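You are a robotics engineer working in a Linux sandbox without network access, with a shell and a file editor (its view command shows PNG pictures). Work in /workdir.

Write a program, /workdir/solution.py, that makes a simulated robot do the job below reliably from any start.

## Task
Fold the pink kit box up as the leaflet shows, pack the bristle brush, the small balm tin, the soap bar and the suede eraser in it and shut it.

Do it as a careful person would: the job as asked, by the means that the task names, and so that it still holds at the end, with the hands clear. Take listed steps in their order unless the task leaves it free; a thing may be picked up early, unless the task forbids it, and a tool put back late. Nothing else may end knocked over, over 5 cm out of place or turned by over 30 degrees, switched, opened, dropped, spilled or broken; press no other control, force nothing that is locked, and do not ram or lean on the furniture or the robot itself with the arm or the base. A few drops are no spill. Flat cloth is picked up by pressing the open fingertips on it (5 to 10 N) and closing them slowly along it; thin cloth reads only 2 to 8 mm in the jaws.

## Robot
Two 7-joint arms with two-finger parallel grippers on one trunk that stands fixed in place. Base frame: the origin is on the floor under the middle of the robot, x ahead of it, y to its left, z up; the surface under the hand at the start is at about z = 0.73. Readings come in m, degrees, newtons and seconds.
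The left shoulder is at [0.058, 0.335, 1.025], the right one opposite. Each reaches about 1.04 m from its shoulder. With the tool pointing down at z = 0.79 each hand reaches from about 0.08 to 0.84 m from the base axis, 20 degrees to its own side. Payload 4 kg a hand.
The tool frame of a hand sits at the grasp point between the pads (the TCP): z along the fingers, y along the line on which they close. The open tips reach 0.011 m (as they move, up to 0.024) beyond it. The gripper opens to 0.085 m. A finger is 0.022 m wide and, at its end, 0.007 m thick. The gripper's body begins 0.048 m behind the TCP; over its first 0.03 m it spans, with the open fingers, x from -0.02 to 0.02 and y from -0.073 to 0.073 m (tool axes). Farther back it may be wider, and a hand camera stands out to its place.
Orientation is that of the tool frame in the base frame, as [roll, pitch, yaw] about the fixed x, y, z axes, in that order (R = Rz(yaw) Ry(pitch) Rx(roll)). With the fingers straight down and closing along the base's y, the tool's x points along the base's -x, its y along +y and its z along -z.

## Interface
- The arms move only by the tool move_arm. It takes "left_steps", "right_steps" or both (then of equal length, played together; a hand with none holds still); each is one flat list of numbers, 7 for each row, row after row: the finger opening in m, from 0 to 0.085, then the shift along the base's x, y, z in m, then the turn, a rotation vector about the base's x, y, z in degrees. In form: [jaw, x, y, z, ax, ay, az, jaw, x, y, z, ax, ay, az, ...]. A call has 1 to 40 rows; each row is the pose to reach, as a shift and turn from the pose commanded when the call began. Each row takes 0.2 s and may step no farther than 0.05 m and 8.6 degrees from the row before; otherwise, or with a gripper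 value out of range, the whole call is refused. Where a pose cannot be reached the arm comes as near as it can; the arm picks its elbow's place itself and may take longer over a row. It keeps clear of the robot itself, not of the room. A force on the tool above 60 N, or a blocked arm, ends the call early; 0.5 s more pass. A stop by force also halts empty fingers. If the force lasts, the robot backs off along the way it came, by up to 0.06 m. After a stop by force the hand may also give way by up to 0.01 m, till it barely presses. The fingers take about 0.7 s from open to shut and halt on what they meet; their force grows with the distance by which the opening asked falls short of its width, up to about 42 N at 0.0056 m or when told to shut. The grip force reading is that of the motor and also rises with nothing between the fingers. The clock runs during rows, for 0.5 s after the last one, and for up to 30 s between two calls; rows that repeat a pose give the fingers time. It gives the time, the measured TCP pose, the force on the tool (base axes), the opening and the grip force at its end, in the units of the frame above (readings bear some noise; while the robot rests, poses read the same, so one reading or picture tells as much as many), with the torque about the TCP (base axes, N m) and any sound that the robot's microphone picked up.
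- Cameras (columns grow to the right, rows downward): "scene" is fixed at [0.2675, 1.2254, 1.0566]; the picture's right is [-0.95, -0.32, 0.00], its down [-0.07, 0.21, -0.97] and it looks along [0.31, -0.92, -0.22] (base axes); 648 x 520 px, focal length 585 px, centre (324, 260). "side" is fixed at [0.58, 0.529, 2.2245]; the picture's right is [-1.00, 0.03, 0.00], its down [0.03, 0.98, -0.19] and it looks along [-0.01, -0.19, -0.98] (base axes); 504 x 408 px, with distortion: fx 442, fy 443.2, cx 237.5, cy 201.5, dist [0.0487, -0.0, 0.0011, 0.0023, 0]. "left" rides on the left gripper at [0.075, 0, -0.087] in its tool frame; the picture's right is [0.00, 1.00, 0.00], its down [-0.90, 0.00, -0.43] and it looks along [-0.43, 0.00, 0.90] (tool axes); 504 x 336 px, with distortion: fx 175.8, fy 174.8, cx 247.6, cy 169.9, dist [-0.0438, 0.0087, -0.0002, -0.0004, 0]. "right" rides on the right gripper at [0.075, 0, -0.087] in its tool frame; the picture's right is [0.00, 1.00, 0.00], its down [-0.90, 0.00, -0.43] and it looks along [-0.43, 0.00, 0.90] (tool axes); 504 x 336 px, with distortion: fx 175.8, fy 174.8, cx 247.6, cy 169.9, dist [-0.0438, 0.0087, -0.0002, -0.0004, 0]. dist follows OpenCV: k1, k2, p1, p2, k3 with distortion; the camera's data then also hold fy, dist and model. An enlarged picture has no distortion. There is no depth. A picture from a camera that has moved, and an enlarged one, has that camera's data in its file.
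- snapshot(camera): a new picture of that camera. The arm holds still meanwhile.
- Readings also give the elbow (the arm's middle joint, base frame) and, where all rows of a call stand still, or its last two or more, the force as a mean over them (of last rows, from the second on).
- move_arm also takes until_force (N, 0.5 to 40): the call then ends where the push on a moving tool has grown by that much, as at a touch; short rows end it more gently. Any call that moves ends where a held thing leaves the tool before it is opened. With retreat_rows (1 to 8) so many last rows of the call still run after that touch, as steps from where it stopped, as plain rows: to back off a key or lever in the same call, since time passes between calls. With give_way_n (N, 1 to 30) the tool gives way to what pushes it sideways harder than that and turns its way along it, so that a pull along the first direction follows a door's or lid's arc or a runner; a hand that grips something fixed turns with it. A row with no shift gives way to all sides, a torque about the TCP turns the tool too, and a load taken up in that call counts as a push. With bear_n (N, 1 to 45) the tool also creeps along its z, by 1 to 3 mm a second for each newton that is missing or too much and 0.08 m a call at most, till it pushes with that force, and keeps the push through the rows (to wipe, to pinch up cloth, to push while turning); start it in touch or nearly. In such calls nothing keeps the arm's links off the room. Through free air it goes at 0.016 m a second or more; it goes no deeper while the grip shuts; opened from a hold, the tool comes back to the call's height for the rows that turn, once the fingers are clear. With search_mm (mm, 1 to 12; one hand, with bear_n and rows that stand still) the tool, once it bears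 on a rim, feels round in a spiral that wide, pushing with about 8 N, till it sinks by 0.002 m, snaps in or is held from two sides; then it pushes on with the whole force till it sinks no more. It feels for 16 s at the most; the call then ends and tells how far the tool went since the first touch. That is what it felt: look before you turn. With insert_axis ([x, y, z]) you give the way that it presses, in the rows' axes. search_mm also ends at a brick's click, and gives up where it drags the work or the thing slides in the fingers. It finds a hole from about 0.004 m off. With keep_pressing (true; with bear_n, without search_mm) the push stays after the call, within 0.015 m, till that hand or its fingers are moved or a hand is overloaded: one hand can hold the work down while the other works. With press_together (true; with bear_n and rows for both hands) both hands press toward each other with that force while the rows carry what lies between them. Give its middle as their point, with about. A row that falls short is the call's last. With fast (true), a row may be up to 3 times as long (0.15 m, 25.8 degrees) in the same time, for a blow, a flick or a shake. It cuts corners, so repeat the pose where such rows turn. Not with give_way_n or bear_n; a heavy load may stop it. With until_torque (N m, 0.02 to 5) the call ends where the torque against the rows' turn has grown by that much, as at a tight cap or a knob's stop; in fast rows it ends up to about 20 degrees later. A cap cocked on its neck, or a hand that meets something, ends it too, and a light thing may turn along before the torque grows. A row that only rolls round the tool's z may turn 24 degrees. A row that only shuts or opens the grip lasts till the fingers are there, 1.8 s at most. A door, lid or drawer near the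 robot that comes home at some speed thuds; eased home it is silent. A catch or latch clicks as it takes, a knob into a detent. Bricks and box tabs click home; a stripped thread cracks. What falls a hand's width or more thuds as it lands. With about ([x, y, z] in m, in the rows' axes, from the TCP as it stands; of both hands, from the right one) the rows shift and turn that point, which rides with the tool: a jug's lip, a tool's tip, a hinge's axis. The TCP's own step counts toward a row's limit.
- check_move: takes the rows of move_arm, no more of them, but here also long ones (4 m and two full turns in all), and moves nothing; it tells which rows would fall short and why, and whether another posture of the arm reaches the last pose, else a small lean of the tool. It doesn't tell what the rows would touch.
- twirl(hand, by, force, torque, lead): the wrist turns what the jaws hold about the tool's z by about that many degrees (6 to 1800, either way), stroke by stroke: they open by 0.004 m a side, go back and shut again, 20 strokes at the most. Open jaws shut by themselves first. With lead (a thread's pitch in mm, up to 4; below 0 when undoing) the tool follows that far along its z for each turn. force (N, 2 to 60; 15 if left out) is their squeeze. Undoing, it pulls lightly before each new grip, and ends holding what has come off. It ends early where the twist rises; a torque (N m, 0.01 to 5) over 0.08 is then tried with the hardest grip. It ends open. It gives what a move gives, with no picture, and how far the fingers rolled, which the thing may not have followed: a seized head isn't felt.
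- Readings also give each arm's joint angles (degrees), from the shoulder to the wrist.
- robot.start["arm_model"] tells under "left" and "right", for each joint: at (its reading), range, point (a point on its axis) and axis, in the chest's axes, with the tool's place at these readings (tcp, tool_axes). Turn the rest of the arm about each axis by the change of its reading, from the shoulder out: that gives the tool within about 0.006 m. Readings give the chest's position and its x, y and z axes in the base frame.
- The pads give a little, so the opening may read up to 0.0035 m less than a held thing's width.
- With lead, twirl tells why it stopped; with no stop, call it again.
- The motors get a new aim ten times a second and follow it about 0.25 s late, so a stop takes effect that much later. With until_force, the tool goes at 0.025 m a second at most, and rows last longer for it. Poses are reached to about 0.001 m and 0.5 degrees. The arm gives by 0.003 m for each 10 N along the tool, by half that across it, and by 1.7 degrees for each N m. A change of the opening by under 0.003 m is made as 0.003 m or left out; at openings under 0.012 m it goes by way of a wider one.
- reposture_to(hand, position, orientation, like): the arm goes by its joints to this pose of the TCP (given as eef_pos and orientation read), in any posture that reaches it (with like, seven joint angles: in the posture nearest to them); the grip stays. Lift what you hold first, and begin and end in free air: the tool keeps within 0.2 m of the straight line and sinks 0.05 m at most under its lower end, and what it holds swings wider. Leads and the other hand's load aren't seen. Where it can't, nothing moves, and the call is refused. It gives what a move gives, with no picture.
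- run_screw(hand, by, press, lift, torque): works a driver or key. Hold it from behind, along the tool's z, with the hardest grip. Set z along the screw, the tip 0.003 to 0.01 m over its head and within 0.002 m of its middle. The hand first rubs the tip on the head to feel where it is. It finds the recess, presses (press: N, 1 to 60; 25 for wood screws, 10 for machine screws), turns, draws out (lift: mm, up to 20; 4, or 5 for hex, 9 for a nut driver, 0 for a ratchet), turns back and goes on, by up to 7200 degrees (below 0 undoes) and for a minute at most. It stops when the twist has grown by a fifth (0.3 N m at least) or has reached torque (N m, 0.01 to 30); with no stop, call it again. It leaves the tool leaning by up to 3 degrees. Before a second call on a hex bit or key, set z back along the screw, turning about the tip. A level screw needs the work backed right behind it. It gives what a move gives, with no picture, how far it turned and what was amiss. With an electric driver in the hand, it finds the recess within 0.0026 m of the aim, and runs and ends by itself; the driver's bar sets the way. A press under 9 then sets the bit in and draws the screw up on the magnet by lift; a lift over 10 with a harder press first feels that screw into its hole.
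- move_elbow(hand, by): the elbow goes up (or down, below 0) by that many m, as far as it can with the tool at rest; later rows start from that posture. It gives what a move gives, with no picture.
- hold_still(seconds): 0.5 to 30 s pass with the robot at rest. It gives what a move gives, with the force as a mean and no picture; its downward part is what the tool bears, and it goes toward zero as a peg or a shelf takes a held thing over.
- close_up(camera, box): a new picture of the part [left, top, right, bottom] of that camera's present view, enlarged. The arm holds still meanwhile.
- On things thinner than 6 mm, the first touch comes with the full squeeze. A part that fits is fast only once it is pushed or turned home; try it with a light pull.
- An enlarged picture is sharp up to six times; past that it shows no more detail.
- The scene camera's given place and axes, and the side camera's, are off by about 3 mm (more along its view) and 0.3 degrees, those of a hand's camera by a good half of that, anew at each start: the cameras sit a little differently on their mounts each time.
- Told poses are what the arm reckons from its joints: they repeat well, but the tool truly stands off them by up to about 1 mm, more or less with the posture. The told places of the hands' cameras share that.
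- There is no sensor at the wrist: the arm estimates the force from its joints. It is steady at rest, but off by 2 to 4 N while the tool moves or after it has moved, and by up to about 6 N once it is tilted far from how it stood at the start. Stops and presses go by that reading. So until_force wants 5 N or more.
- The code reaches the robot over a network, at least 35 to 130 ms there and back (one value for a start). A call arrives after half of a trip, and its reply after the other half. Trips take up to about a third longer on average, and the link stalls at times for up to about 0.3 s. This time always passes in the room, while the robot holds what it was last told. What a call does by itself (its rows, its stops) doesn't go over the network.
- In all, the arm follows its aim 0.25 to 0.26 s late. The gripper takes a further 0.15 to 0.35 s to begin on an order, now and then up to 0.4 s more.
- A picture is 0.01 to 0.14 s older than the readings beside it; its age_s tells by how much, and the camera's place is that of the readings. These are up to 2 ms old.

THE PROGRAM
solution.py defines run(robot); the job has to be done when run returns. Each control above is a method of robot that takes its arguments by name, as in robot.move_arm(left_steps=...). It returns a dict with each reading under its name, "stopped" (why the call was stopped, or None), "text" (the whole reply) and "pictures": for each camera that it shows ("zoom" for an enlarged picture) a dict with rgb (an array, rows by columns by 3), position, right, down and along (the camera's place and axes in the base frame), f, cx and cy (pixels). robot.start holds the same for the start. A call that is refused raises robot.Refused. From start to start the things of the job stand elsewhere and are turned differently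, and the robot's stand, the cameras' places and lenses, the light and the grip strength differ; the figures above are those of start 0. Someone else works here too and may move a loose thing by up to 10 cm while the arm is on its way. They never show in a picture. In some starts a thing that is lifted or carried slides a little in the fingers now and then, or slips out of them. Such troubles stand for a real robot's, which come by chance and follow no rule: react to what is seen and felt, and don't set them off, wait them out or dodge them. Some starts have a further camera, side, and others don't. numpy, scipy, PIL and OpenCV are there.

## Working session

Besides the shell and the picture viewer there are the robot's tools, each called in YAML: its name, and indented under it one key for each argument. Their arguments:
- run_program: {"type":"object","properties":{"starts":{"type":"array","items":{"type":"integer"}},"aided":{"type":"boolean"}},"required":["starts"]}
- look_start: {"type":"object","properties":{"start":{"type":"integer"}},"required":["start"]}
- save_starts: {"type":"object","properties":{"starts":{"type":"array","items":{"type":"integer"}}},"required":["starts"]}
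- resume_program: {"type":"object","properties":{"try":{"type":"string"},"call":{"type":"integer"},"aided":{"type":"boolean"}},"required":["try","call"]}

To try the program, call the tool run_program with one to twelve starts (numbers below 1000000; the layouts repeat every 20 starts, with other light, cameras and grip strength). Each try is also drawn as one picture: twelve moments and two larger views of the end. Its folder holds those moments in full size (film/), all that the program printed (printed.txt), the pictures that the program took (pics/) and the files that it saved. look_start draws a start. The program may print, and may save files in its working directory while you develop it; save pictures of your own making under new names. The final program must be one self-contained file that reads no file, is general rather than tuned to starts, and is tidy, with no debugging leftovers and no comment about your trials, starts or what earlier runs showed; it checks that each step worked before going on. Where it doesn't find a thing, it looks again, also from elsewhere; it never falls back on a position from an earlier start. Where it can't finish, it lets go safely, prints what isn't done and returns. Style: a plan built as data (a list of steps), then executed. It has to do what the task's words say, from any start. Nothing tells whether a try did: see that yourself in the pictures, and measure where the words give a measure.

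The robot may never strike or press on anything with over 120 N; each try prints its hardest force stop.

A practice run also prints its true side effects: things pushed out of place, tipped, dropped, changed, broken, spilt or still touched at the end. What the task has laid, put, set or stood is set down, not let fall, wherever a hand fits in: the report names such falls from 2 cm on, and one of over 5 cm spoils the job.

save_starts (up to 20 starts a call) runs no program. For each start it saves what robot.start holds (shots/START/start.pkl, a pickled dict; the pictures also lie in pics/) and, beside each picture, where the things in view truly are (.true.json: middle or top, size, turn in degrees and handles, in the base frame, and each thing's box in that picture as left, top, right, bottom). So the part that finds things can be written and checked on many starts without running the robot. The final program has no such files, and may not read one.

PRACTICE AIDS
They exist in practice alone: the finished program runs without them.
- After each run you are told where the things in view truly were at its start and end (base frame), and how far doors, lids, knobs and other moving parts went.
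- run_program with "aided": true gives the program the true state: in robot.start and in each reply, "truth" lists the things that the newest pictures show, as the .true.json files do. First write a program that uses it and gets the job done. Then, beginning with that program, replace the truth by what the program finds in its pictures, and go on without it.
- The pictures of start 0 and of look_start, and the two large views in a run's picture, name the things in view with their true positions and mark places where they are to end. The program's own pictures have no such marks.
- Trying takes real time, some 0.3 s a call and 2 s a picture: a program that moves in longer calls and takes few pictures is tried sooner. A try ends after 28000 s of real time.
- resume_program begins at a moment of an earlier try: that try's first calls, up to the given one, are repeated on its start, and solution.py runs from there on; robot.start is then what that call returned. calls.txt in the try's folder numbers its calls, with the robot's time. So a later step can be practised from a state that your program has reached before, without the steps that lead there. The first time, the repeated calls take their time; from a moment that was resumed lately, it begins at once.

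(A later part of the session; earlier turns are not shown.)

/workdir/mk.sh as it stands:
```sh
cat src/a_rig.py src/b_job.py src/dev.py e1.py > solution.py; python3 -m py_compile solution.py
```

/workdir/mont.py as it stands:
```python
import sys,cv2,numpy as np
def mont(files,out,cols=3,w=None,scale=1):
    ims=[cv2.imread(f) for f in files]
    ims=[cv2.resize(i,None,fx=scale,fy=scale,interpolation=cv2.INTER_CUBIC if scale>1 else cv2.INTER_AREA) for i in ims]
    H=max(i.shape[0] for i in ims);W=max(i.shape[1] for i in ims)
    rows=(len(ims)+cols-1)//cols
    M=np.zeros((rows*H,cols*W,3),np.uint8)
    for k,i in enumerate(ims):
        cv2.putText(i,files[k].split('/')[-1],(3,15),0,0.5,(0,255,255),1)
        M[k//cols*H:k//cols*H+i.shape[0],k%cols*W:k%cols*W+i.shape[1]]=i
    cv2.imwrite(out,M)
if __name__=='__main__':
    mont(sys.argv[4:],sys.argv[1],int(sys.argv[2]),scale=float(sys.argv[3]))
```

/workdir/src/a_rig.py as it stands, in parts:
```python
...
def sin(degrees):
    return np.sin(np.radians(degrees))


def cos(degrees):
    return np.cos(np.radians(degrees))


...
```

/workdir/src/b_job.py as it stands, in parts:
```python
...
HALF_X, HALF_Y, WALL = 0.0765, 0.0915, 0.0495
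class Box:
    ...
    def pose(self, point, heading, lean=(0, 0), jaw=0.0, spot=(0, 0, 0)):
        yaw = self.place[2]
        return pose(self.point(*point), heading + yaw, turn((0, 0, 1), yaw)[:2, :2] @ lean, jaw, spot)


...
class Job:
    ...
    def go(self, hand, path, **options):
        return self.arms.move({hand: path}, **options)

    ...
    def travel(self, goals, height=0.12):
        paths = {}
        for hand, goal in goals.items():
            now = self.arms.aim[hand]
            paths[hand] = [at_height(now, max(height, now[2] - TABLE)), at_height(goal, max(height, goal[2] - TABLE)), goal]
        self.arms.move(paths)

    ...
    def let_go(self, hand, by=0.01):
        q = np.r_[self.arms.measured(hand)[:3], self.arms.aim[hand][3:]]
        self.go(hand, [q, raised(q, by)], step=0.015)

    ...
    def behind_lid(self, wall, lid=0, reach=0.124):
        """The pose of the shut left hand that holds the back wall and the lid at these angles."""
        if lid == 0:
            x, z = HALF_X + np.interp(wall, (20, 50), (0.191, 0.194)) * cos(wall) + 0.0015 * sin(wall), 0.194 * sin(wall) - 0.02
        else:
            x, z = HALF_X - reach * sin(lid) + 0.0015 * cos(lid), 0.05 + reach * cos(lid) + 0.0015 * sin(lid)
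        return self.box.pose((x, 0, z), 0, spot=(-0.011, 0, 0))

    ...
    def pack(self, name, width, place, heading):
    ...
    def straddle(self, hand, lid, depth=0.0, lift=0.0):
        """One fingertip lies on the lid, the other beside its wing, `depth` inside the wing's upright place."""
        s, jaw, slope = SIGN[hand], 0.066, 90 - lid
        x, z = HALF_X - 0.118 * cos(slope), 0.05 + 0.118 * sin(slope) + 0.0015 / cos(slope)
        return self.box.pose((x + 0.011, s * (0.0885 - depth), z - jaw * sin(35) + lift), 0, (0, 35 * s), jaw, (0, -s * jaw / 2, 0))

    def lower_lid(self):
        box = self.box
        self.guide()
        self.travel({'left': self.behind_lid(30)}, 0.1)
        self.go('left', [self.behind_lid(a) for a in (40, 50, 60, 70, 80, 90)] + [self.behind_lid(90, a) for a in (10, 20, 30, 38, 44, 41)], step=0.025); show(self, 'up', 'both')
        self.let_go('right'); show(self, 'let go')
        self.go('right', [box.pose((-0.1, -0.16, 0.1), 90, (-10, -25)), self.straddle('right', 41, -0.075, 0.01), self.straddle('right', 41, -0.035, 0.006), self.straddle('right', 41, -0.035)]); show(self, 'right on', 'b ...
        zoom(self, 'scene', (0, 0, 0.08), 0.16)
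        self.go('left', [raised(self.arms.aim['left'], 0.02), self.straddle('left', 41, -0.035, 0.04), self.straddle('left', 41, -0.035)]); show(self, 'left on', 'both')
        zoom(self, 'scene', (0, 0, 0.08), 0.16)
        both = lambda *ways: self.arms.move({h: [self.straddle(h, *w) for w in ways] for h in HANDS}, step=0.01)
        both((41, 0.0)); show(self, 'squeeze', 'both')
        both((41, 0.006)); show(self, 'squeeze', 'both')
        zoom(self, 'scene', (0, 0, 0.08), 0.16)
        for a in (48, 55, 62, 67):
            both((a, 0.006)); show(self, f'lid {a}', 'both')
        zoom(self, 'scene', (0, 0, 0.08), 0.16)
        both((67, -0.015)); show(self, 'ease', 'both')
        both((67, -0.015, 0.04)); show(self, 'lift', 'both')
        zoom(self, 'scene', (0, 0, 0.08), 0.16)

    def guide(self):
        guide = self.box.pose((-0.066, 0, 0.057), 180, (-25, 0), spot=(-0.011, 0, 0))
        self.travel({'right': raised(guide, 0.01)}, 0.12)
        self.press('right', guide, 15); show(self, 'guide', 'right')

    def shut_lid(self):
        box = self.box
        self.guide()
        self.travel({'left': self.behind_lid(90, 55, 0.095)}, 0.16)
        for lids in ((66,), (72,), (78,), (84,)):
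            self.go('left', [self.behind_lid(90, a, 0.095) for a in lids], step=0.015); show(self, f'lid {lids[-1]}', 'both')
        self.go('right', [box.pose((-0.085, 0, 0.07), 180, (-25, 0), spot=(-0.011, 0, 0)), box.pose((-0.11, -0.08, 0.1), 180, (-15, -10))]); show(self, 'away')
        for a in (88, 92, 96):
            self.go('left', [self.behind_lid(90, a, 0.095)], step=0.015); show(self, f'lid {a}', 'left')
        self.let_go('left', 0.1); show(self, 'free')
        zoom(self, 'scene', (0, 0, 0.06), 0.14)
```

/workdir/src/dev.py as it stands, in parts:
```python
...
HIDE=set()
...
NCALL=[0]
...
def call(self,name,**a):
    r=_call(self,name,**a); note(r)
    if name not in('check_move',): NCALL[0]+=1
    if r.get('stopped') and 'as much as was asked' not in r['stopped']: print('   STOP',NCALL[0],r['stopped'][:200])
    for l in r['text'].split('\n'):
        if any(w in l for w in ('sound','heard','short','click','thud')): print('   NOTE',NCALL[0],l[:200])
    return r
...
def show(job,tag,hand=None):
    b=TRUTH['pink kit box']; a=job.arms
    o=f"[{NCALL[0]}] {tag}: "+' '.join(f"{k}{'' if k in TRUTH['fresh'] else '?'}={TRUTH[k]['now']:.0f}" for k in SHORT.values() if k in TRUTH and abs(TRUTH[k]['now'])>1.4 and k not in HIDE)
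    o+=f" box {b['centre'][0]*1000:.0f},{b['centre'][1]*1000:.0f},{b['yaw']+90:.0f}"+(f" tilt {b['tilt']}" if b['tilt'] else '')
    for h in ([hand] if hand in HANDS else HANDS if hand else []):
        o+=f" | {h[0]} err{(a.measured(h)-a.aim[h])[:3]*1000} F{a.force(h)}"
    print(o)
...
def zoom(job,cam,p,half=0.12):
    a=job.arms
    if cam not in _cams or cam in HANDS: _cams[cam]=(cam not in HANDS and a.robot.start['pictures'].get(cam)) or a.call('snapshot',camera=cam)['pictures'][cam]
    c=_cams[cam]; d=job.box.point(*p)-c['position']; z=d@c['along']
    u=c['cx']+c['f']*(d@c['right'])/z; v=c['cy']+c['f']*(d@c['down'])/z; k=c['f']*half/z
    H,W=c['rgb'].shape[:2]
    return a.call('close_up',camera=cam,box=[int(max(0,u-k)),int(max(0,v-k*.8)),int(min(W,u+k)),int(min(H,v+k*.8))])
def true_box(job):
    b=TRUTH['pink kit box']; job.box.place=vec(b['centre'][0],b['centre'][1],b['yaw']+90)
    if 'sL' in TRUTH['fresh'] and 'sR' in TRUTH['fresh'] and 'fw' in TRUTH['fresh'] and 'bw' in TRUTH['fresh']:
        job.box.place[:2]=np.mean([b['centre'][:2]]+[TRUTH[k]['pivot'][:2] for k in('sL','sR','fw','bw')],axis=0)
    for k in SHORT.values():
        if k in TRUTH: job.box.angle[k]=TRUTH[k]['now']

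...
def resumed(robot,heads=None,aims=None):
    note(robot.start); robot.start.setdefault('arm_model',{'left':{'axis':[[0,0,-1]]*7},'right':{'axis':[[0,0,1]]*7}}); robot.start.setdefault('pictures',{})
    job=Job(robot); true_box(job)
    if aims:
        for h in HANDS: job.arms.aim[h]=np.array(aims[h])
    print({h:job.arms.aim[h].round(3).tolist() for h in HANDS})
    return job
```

View /workdir/v/a.png

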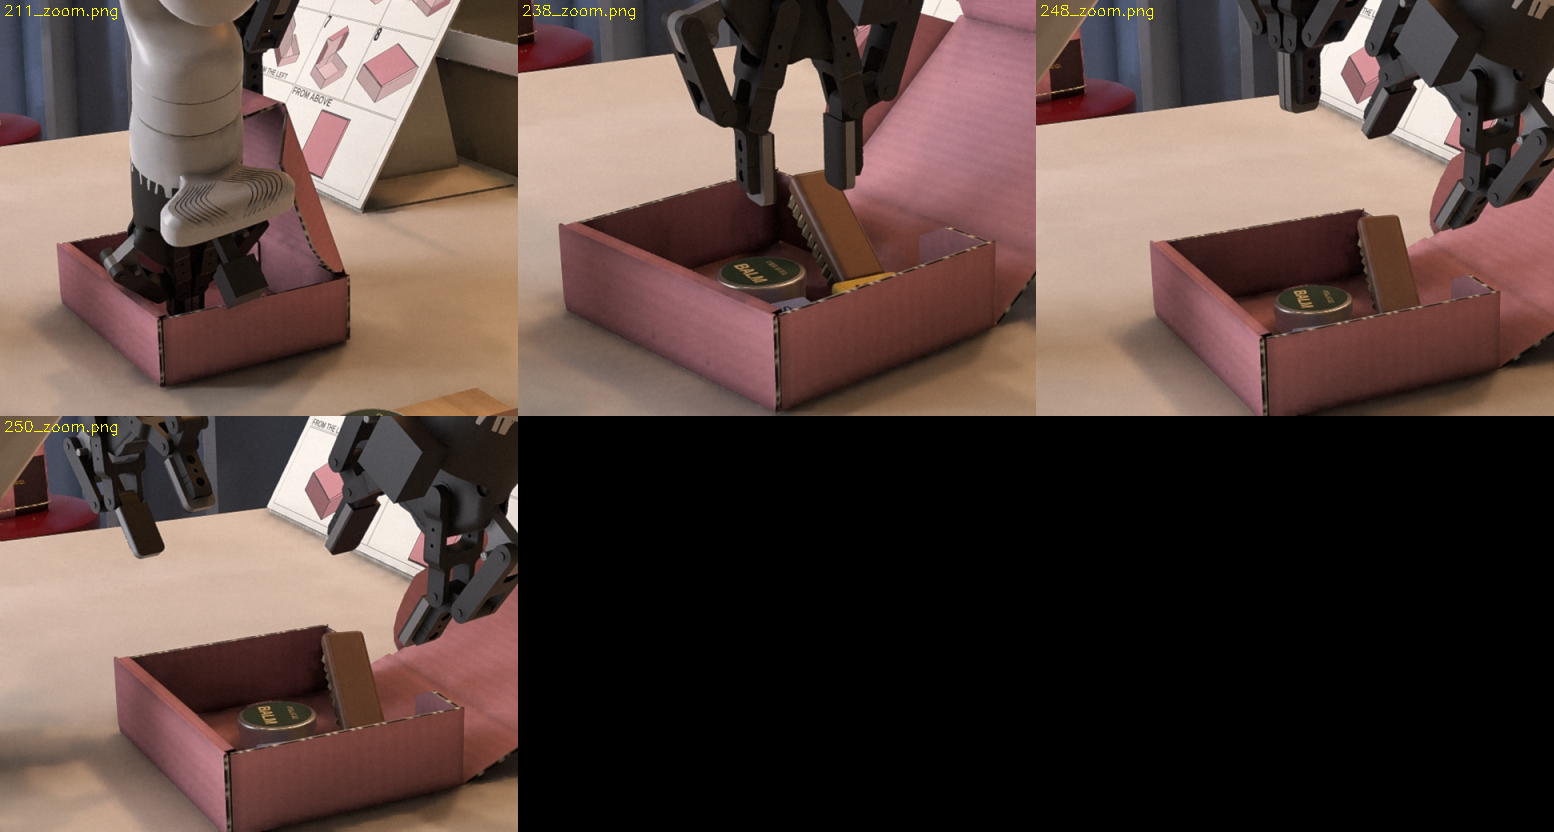

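```bash
cd /workdir && python3 - <<'E'
s=open('src/b_job.py').read()
s=s.replace("self.travel({'left': self.behind_lid(30)}, 0.1)","self.travel({'left': self.behind_lid(28) + np.r_[0.008, 0, 0, 0, 0, 0, 0]}, 0.22)")
s=s.replace("self.go('left', [self.behind_lid(a) for a in (40, 50, 60, 70, 80, 90)] + [self","self.go('left', [self.behind_lid(a) for a in (32, 40, 50, 60, 70, 80, 90)] + [self")
open('src/b_job.py','w').write(s)
E
cat > e1.py <<'E'
def run(robot):
    HIDE.update('feL feR fw top in sL sR beL beR'.split())
    job=resumed(robot); job.arms.aim['left'][6]=job.arms.aim['right'][6]=0
    job.travel({'left':job.box.pose((0.15,0.2,0.2),0)},0.22); show(job,'parked')
    for n,w,p,h in (('bristle brush',.028,(.03,.038),-90),('small balm tin',.05,(-.022,.038),0),('soap bar',.04,(.026,-.04),-90),('suede eraser',.028,(-.027,-.04),-90)):
        job.pack(n,w,p,h)
    true_box(job); print('PACKED',NCALL)
    zoom(job, 'scene', (0, 0, 0.06), 0.14)
    job.lower_lid(); true_box(job)
    job.shut_lid()
E
sh mk.sh; sed -n '170,174p' runs/033_start19/calls.txt
```

```text
170 282.7 s close_up
171 285.8 s move_arm
172 286.8 s move_arm
173 289.1 s move_arm
174 292.1 s move_arm
```

resume_program:
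  try: "033_start19"
  call: 172
  aided: true

```text
start 19: the program ran to its end; ended at 399 s after 61 calls; force stops 2, the hardest at 79 N; side effects: none; picture: runs/034_start19/film.png
truly, at the start (base frame, m): pink kit box middle [0.435, 0.155, 0.731], turned -90.0 degrees; bristle brush middle [0.505, -0.16, 0.749], turned -90.0 degrees; pink kit box inside top [0.437, 0.155, 0.733], turned -90.0 degrees; small balm tin middle [0.43, -0.095, 0.748], turned -90.0 degrees; soap bar middle [0.425, -0.188, 0.748], turned -86.0 degrees; suede eraser middle [0.352, -0.13, 0.747], turned -95.0 degrees; goods board middle [0.43, -0.14, 0.734], turned -90.0 degrees; pink kit box front wall middle [0.334, 0.155, 0.731], turned to -0.0 degrees (shut 90.0, open 0.0); pink kit box back wall middle [0.537, 0.155, 0.731], turned to -0.0 degrees (shut 90.0, open 0.0); pink kit box right side middle [0.435, 0.039, 0.731], turned to 0.0 degrees (shut 90.0, open 0.0); pink kit box left side middle [0.435, 0.271, 0.731], turned to 0.0 degrees (shut 90.0, open 0.0); pink kit box wall top middle [0.306, 0.155, 0.731], turned to -0.0 degrees (shut 90.0, open 0.0); pink kit box right back ear middle [0.536, 0.039, 0.731], turned to 0.0 degrees (shut 90.0, open 0.0); pink kit box right front ear middle [0.333, 0.039, 0.731], turned to -0.0 degrees (shut 90.0, open 0.0); pink kit box inner wall middle [0.279, 0.155, 0.731], turned to 0.0 degrees (shut 90.0, open 0.0); pink kit box left front ear middle [0.333, 0.271, 0.731], turned to -0.0 degrees (shut 90.0, open 0.0)
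truly, at the end (base frame, m): pink kit box middle [0.418, 0.163, 0.731], turned -87.0 degrees; bristle brush middle [0.449, 0.203, 0.743], turned -88.0 degrees; pink kit box inside top [0.419, 0.163, 0.733], turned -87.0 degrees; small balm tin middle [0.396, 0.2, 0.742], turned -87.0 degrees; soap bar middle [0.449, 0.124, 0.742], turned -87.0 degrees; suede eraser middle [0.395, 0.12, 0.741], turned -88.0 degrees; pink kit box right front ear middle [0.347, 0.097, 0.756], turned to 89.6 degrees (shut 90.0, open 0.0); pink kit box lid flap middle [0.355, 0.16, 0.8], turned to 89.4 degrees (shut 90.0, open 0.0); pink kit box wall top middle [0.344, 0.159, 0.78], turned to 92.6 degrees (shut 90.0, open 0.0); pink kit box lid middle [0.429, 0.163, 0.8], turned to 78.4 degrees (shut 90.0, open 0.0); pink kit box front wall middle [0.341, 0.159, 0.756], turned to 89.4 degrees (shut 90.0, open 0.0); pink kit box inner wall middle [0.348, 0.159, 0.756], turned to 86.6 degrees (shut 90.0, open 0.0); pink kit box right lid wing middle [0.425, 0.075, 0.783], turned to 87.5 degrees (shut 90.0, open 0.0); pink kit box right side middle [0.422, 0.071, 0.756], turned to 89.3 degrees (shut 90.0, open 0.0); pink kit box left lid wing middle [0.417, 0.25, 0.783], turned to 87.5 degrees (shut 90.0, open 0.0); pink kit box back wall middle [0.496, 0.166, 0.756], turned to 85.9 degrees (shut 90.0, open 0.0)
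truly, parts that move: pink kit box front wall turns from 90 (shut) to 0 (open) degrees: -0 at the start, -0 to 89.4 on the way, 89.4 at the end; pink kit box back wall turns from 90 (shut) to 0 (open) degrees: -0 at the start, -1.2 to 90.5 on the way, 85.9 at the end; pink kit box right side turns from 90 (shut) to 0 (open) degrees: 0 at the start, 0 to 90 on the way, 89.3 at the end; pink kit box left side turns from 90 (shut) to 0 (open) degrees: 0 at the start, 0 to 89.1 on the way, 89 at the end; pink kit box wall top turns from 90 (shut) to 0 (open) degrees: -0 at the start, -0 to 92.6 on the way, 92.6 at the end; pink kit box right back ear turns from 90 (shut) to 0 (open) degrees: 0 at the start, 0 to 172 on the way, 90.4 at the end; pink kit box right front ear turns from 90 (shut) to 0 (open) degrees: -0 at the start, -0 to 89.6 on the way, 89.6 at the end; pink kit box inner wall turns from 90 (shut) to 0 (open) degrees: 0 at the start, 0 to 92 on the way, 86.6 at the end
1.3 -0. ] F[-1.3  5.   3.1] | r err[-0.1 -1.4  0.6] F[-0.3 -3.8 -0.6]
[36] squeeze: bw?=90 lid=40 wL=90 wR=90 flap=88 box 429,162,2 | l err[ 1.1  3.9 -1. ] F[-0.9  7.6  3.2] | r err[ 0.6 -3.2 -0.2] F[-0.8 -8.5 -0.6]
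[38] lid 48: bw?=90 lid=46 wL=90 wR=90 flap=88 box 427,161,2 | l err[ 1.9  3.7 -0.4] F[-0.6  7.2  4.3] | r err[ 1.1 -3.5  0.6] F[-1.  -7.7 -1.4]
[39] lid 55: bw?=90 lid=55 wL=91 wR=90 flap=88 box 424,161,2 | l err[ 1.8  3.6 -0.6] F[2.1 7.1 3.8] | r err[ 1.3 -3.5  0.6] F[-2.2 -8.2  0.7]
[40] lid 62: bw?=90 lid=64 wL=92 wR=91 flap=88 box 421,161,2 | l err[ 1.9  3.4 -0.4] F[-1.3  8.5  5.1] | r err[ 1.5 -3.6  0.8] F[-0.2 -6.8  0.1]
[41] lid 67: bw?=90 lid=70 wL=92 wR=91 flap=88 box 418,161,2 | l err[ 1.9  3.7 -0.8] F[-0.1  8.   3.7] | r err[ 1.  -2.9  0.8] F[-1.2 -6.6  0.1]
[43] ease: bw?=90 lid=70 wL=87 wR=87 flap=88 box 417,161,2 | l err[ 1.1  0.2 -0.9] F[-1.2 -0.5  0.3] | r err[-0.1  1.   1.3] F[-0.9 -0.2 -1.2]
[44] lift: bw?=90 lid=70 wL=87 wR=87 flap=88 box 417,161,2 | l err[ 0.2  1.  -1. ] F[0.2 1.  0.5] | r err[-0.2 -0.3  0.9] F[-1.5  0.2 -0.6]
[50] guide: bw?=90 lid=71 wL=87 wR=87 flap=95 box 419,162,3 | r err[-0.3  4.9  9.7] F[-0.2  2.2 12.9]
[52] lid 66: bw=90 lid=71 wL=87 wR=87 flap=93 box 419,162,3 | l err[ 1.1 -0.  -0.9] F[0.6 1.4 0.4] | r err[-0.6  4.5  9.3] F[-0.6  1.8 12.6]
[53] lid 72: bw=90 lid=71 wL=87 wR=87 flap=94 box 419,162,3 | l err[ 1.9 -0.   0.9] F[ 1.5 -0.6  4.1] | r err[-0.7  4.4  9.3] F[-0.9  1.6 12.6]
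[54] lid 78: bw=90 lid=73 wL=87 wR=87 flap=95 box 419,162,3 | l err[3.3 0.2 6.8] F[ 2.5  1.9 17. ] | r err[-0.9  4.3  9.1] F[-0.9  1.6 12.5]
[55] lid 84: bw=87 lid=77 wL=87 wR=87 flap=90 box 419,162,3 | l err[ 7.9  0.6 15.7] F[ 4.7  3.9 34.3] | r err[-0.9  4.3  9.1] F[-0.8  1.7 12.2]
[56] away: bw=86 lid=78 wL=87 wR=87 flap=90 box 419,162,3
[57] lid 88: bw=86 lid=78 wL=87 wR=87 flap=89 box 419,162,3 | l err[ 8.9  0.6 22. ] F[ 3.5  5.6 46.9]
   STOP 58 stopped in row 1 (left hand): the force on the tool passed its limit at 62 N (the readings are from after the stop); the commanded pose is now the measured one
[58] lid 92: bw=86 lid=78 wL=87 wR=87 flap=89 box 418,162,3 | l err[0. 0. 0.] F[ 1.7 -0.8  6. ]
   STOP 59 stopped in row 3 (left hand): the force on the tool passed its limit at 79 N (the readings are from after the stop); the commanded pose is now the measured one
[59] lid 96: bw=86 lid=78 wL=88 wR=88 flap=89 box 418,163,3 | l err[0. 0. 0.] F[ 0.6 -0.5  5.2]
[60] free: bw=86 lid=78 wL=88 wR=88 flap=89 box 418,163,3
```

```bash
cd /workdir && head -18 runs/034_start19/printed.txt | cut -c1-200; python3 mont.py v/a.png 3 0.8 $(ls runs/034_start19/pics/*zoom.png | head -6)
```

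```text
{'left': [0.691, 0.165, 0.832, 0.9, 0.097, 0.202, 0.0], 'right': [0.416, 0.142, 0.769, -89.015, -9.403, -25.098, 0.0]}
[1] parked: bw=36 lid=5 wL=46 flap?=88 box 435,161,2
[3] grip bristle brush w=28.0 g=17.6: bw=36 lid=5 wL=46 wR=47 flap=88 box 435,161,2 | r err[-0.6 -0.2  0. ] F[-0.4  0.9  0. ]
[5] down: bw=36 lid=5 wL=46 wR?=47 flap?=88 box 435,161,2 | r err[-0.2  0.2  3. ] F[ 1.1 -0.2  1.6]
[8] grip small balm tin w=50.4 g=17.8: bw?=36 lid=5 wL=46 wR=47 flap=88 box 435,161,2 | r err[-0.2 -0.7  0.8] F[-1.6 -0.6  0.5]
[10] down: bw=36 lid=5 wL=46 wR?=47 flap?=88 box 435,161,2 | r err[0.2 0.4 3.8] F[-2.4 -0.8  4.2]
[13] grip soap bar w=40.0 g=18.3: bw=36 lid=5 wL=46 wR?=47 flap=88 box 435,161,2 | r err[ 0.  -0.5  0.6] F[-0.7 -0.7 -0.1]
[15] down: bw=36 lid=5 wL?=46 wR=47 flap?=88 box 435,161,2 | r err[0. 0. 0.] F[-0.2  1.  -0.8]
[18] grip suede eraser w=28.0 g=18.0: bw?=36 lid=5 wL=46 wR?=47 flap=88 box 435,161,2 | r err[-0.1 -0.4  0.6] F[ 0.8 -0.3  1.3]
[20] down: bw=36 lid=5 wL=46 wR?=47 flap?=88 box 435,161,2 | r err[0. 0. 0.] F[-1.4  0.   0.4]
PACKED [21]
[27] guide: bw=36 lid?=5 wL=46 wR?=46 flap?=88 box 435,161,2 | r err[1.  1.7 8.9] F[-1.4 -1.5 15.3]
[29] up: bw?=36 lid=41 wL=46 wR=46 flap=88 box 435,161,2 | l err[ 0.7  0.  -1.2] F[-0.7  1.1  0.8] | r err[1.  1.8 8.8] F[-1.4 -1.5 15.1]
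[30] let go: bw?=36 lid=40 wL=46 wR=46 flap=88 box 435,161,2
[31] right on: bw=90 lid=40 wL=46 wR=46 flap=88 box 433,162,2 | l err[ 1.   0.2 -1.2] F[-0.8  1.5  0. ] | r err[-0.1  1.1  0.2] F[-0.8  1.7 -1.6]
[33] left on: bw?=90 lid=39 wL=46 wR=46 flap=88 box 431,161,2 | l err[ 0.4  0.4 -0.7] F[-0.5  0.6  3.7] | r err[-0.3  0.9  0.3] F[-0.4  1.6 -1.7]
[35] squeeze: bw?=90 lid=38 wL=81 wR=82 flap=88 box 429,161,2 | l err[ 0.8  1.3 -0. ] F[-1.3  5.   3.1] | r err[-0.1 -1.4  0.6] F[-0.3 -3.8 -0.6]
[36] squeeze: bw?=90 lid=40 wL=90 wR=90 flap=88 box 429,162,2 | l err[ 1.1  3.9 -1. ] F[-0.9  7.6  3.2] | r err[ 0.6 -3.2 -0.2] F[-0.8 -8.5 -0.6]
```

View /workdir/v/a.png

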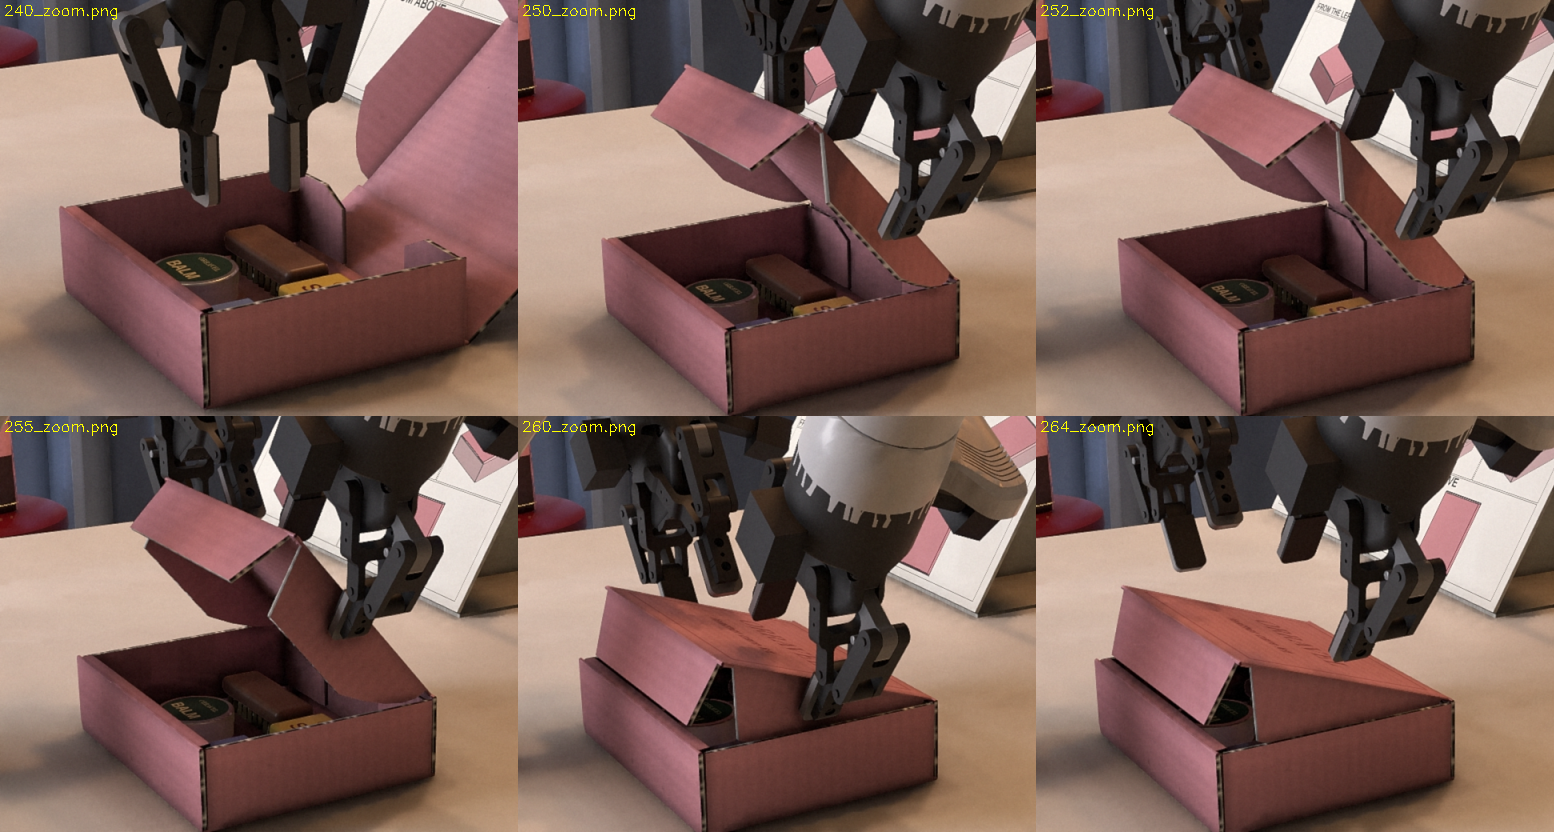

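```bash
cd /workdir && python3 - <<'E'
s=open('src/b_job.py').read()
s=s.replace("x, z = HALF_X - 0.118 * cos(slope), 0.05 + 0.118 * sin(slope) + 0.0015 / cos(slope)",
"ahead = np.interp(lid, (41, 62), (0.08, 0.094))\n        x, z = HALF_X - ahead, 0.05 + (ahead * sin(slope) + 0.0015) / cos(slope)")
s=s.replace("for a in (48, 55, 62, 67):","for a in (48, 55, 61):").replace("both((67, -0.015))","both((61, -0.015))").replace("both((67, -0.015, 0.04))","both((61, -0.015, 0.04))")
s=s.replace("guide = self.box.pose((-0.066, 0, 0.057), 180","guide = self.box.pose((-0.059, 0, 0.061), 180")
s=s.replace("for lids in ((66,), (72,), (78,), (84,)):","for lids in ((64,), (69,), (74,), (79,)):")
s=s.replace("""        for a in (88, 92, 96):
            self.go('left', [self.behind_lid(90, a, 0.095)], step=0.015)""","""        for a in (84, 88, 92, 95):
            self.go('left', [self.behind_lid(90, a, 0.095)], step=0.015, until_force=25)""")
s=s.replace("        self.let_go('left', 0.1); show(self, 'free')\n","        self.let_go('left', 0.1); show(self, 'free')\n        self.arms.call('hold_still', seconds=10); show(self, 'later')\n")
s=s.replace("        zoom(self, 'scene', (0, 0, 0.08), 0.16)\n","")
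open('src/b_job.py','w').write(s)
E
cat > e1.py <<'E'
def run(robot):
    HIDE.update('feL feR fw top in sL sR beL beR'.split())
    job=resumed(robot); job.arms.aim['left'][6]=job.arms.aim['right'][6]=0
    job.lower_lid(); true_box(job)
    job.shut_lid()
E
sh mk.sh
```

```text
(no output)
```

resume_program:
  try: "034_start19"
  call: 193
  aided: true

```text
start 19: the program ran to its end; ended at 408 s after 36 calls; force stops 0; side effects: none; picture: runs/035_start19/film.png
truly, at the start (base frame, m): pink kit box middle [0.435, 0.155, 0.731], turned -90.0 degrees; bristle brush middle [0.505, -0.16, 0.749], turned -90.0 degrees; pink kit box inside top [0.437, 0.155, 0.733], turned -90.0 degrees; small balm tin middle [0.43, -0.095, 0.748], turned -90.0 degrees; soap bar middle [0.425, -0.188, 0.748], turned -86.0 degrees; suede eraser middle [0.352, -0.13, 0.747], turned -95.0 degrees; goods board middle [0.43, -0.14, 0.734], turned -90.0 degrees; pink kit box front wall middle [0.334, 0.155, 0.731], turned to -0.0 degrees (shut 90.0, open 0.0); pink kit box back wall middle [0.537, 0.155, 0.731], turned to -0.0 degrees (shut 90.0, open 0.0); pink kit box right side middle [0.435, 0.039, 0.731], turned to 0.0 degrees (shut 90.0, open 0.0); pink kit box left side middle [0.435, 0.271, 0.731], turned to 0.0 degrees (shut 90.0, open 0.0); pink kit box wall top middle [0.306, 0.155, 0.731], turned to -0.0 degrees (shut 90.0, open 0.0); pink kit box right back ear middle [0.536, 0.039, 0.731], turned to 0.0 degrees (shut 90.0, open 0.0); pink kit box right front ear middle [0.333, 0.039, 0.731], turned to -0.0 degrees (shut 90.0, open 0.0); pink kit box inner wall middle [0.279, 0.155, 0.731], turned to 0.0 degrees (shut 90.0, open 0.0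); pink kit box left front ear middle [0.333, 0.271, 0.731], turned to -0.0 degrees (shut 90.0, open 0.0)
truly, at the end (base frame, m): pink kit box middle [0.436, 0.163, 0.731], turned -87.0 degrees; bristle brush middle [0.464, 0.204, 0.743], turned -87.0 degrees; small balm tin middle [0.412, 0.201, 0.742], turned -87.0 degrees; soap bar middle [0.465, 0.126, 0.742], turned -87.0 degrees; suede eraser middle [0.412, 0.121, 0.741], turned -87.0 degrees; pink kit box right front ear middle [0.366, 0.097, 0.756], turned to 89.6 degrees (shut 90.0, open 0.0); pink kit box wall top middle [0.363, 0.159, 0.781], turned to 87.2 degrees (shut 90.0, open 0.0); pink kit box lid middle [0.441, 0.163, 0.777], turned to 92.4 degrees (shut 90.0, open 0.0); pink kit box front wall middle [0.359, 0.159, 0.756], turned to 89.4 degrees (shut 90.0, open 0.0); pink kit box inner wall middle [0.366, 0.159, 0.757], turned to 91.9 degrees (shut 90.0, open 0.0); pink kit box lid flap middle [0.371, 0.16, 0.754], turned to 91.0 degrees (shut 90.0, open 0.0); pink kit box right side middle [0.441, 0.072, 0.756], turned to 89.5 degrees (shut 90.0, open 0.0); pink kit box right lid wing middle [0.444, 0.076, 0.758], turned to 87.8 degrees (shut 90.0, open 0.0); pink kit box back wall middle [0.512, 0.167, 0.756], turned to 90.3 degrees (shut 90.0, open 0.0); pink kit box left side middle [0.431, 0.255, 0.756], turned to 89.5 degrees (shut 90.0, open 0.0); pink kit box right back ear middle [0.513, 0.103, 0.756], turned to 89.8 degrees (shut 90.0, open 0.0)
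truly, parts that move: pink kit box front wall turns from 90 (shut) to 0 (open) degrees: -0 at the start, -0 to 89.4 on the way, 89.4 at the end; pink kit box back wall turns from 90 (shut) to 0 (open) degrees: -0 at the start, -0 to 90.5 on the way, 90.3 at the end; pink kit box right side turns from 90 (shut) to 0 (open) degrees: 0 at the start, 0 to 89.5 on the way, 89.5 at the end; pink kit box left side turns from 90 (shut) to 0 (open) degrees: 0 at the start, 0 to 89.5 on the way, 89.5 at the end; pink kit box wall top turns from 90 (shut) to 0 (open) degrees: -0 at the start, -0 to 87.2 on the way, 87.2 at the end; pink kit box right back ear turns from 90 (shut) to 0 (open) degrees: 0 at the start, 0 to 90.4 on the way, 89.8 at the end; pink kit box right front ear turns from 90 (shut) to 0 (open) degrees: -0 at the start, -0 to 89.6 on the way, 89.6 at the end; pink kit box inner wall turns from 90 (shut) to 0 (open) degrees: 0 at the start, 0 to 91.9 on the way, 91.9 at the end
box 433,162,2 | l err[ 0.1  0.  -0.7] F[0.8 0.4 1.2] | r err[0.1 0.1 0.3] F[-1.6 -0.3 -0.8]
[10] left on: bw?=90 lid=39 wL=46 wR=46 flap=88 box 431,161,1 | l err[ 1.   0.5 -0.2] F[-1.2  0.1  4.1] | r err[-0.2  0.3  0.1] F[-0.3  0.5 -0.9]
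[11] squeeze: bw?=90 lid=38 wL=75 wR=84 flap=88 box 430,159,2 | l err[ 0.6  2.5 -0.8] F[0.2 7.  3.2] | r err[ 0.8 -2.  -0.3] F[-1.3 -4.3  0. ]
[12] squeeze: bw?=90 lid=39 wL=89 wR=90 flap=88 box 430,160,2 | l err[-0.1  3.2 -1.1] F[-0.7  8.6  3.2] | r err[ 1.  -4.2 -0.6] F[-2.  -7.   0.8]
[13] lid 48: bw?=90 lid=56 wL=89 wR=90 flap=88 box 430,160,2 | l err[-0.   3.1 -0.4] F[-0.9  8.7  3.7] | r err[ 1.3 -4.2  0.2] F[-1.7 -7.6  0.2]
[14] lid 55: bw?=90 lid=66 wL=90 wR=91 flap=88 box 430,161,2 | l err[ 0.2  3.  -0.4] F[-4.3  7.   4.9] | r err[ 1.4 -4.1 -0.1] F[-0.3 -7.5  0.6]
[15] lid 61: bw?=90 lid=72 wL=90 wR=92 flap=88 box 430,161,2 | l err[ 0.2  3.5 -0.1] F[-2.1  6.3  4. ] | r err[ 1.3 -3.9  0.5] F[-0.7 -5.2  1.6]
[16] ease: bw?=90 lid=72 wL=87 wR=87 flap=88 box 430,161,2 | l err[-0.5  0.7 -0.8] F[-1.8 -0.1  2. ] | r err[0.  0.1 0.4] F[-2.9  0.6 -1.5]
[17] lift: bw?=90 lid=72 wL=87 wR=87 flap=88 box 430,161,2 | l err[-0.2 -0.2 -1. ] F[-0.4 -0.8 -0.1] | r err[0.6 0.2 0.6] F[-1.1 -1.3 -2.2]
[22] guide: bw?=90 lid=73 wL=87 wR=87 flap=92 box 436,163,3 | r err[-0.3  3.7  8.4] F[ 0.7  0.9 12.8]
[24] lid 64: bw=87 lid=73 wL=87 wR=87 flap=91 box 436,163,3 | l err[-0.7  0.5 -1. ] F[-0.5  0.  -0.9] | r err[-0.3  3.6  8.2] F[-0.3  0.3 13.5]
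[25] lid 69: bw=87 lid=74 wL=87 wR=87 flap=93 box 436,163,3 | l err[0.5 0.  0.5] F[-0.4 -1.3  0.9] | r err[-0.4  3.6  8.2] F[-0.2  0.3 13.3]
[26] lid 74: bw=88 lid=77 wL=87 wR=87 flap=95 box 436,163,3 | l err[-0.6  0.  -0.3] F[-0.5  0.   1.7] | r err[-0.5  3.5  8.1] F[-0.4  0.2 13.3]
[27] lid 79: bw=90 lid=80 wL=87 wR=87 flap=96 box 436,163,3 | l err[-0.6  0.1  0.2] F[ 0.2 -1.   2.2] | r err[-0.5  3.5  8.1] F[-0.5  0.3 13.2]
[28] away: bw=90 lid=80 wL=87 wR=87 flap=96 box 436,163,3
[29] lid 84: bw=90 lid=84 wL=88 wR=88 flap=95 box 436,163,3 | l err[-0.4  0.2 -0.2] F[-0.8 -0.1  2.4]
[30] lid 88: bw=90 lid=88 wL=88 wR=88 flap=92 box 436,163,3 | l err[-0.1  0.3 -0.3] F[-0.5 -1.7  1.4]
[31] lid 92: bw=90 lid=91 wL=88 wR=88 flap=91 box 436,163,3 | l err[-0.2  0.3  1.7] F[-1.1 -1.9  6.4]
[32] lid 95: bw=90 lid=92 wL=88 wR=88 flap=91 box 436,163,3 | l err[-0.3  0.4  4. ] F[-2.3 -1.2 12.5]
[33] free: bw=90 lid=92 wL=88 wR=88 flap=91 box 436,163,3
[34] later: bw=90 lid=92 wL=88 wR=88 flap=91 box 436,163,3
```

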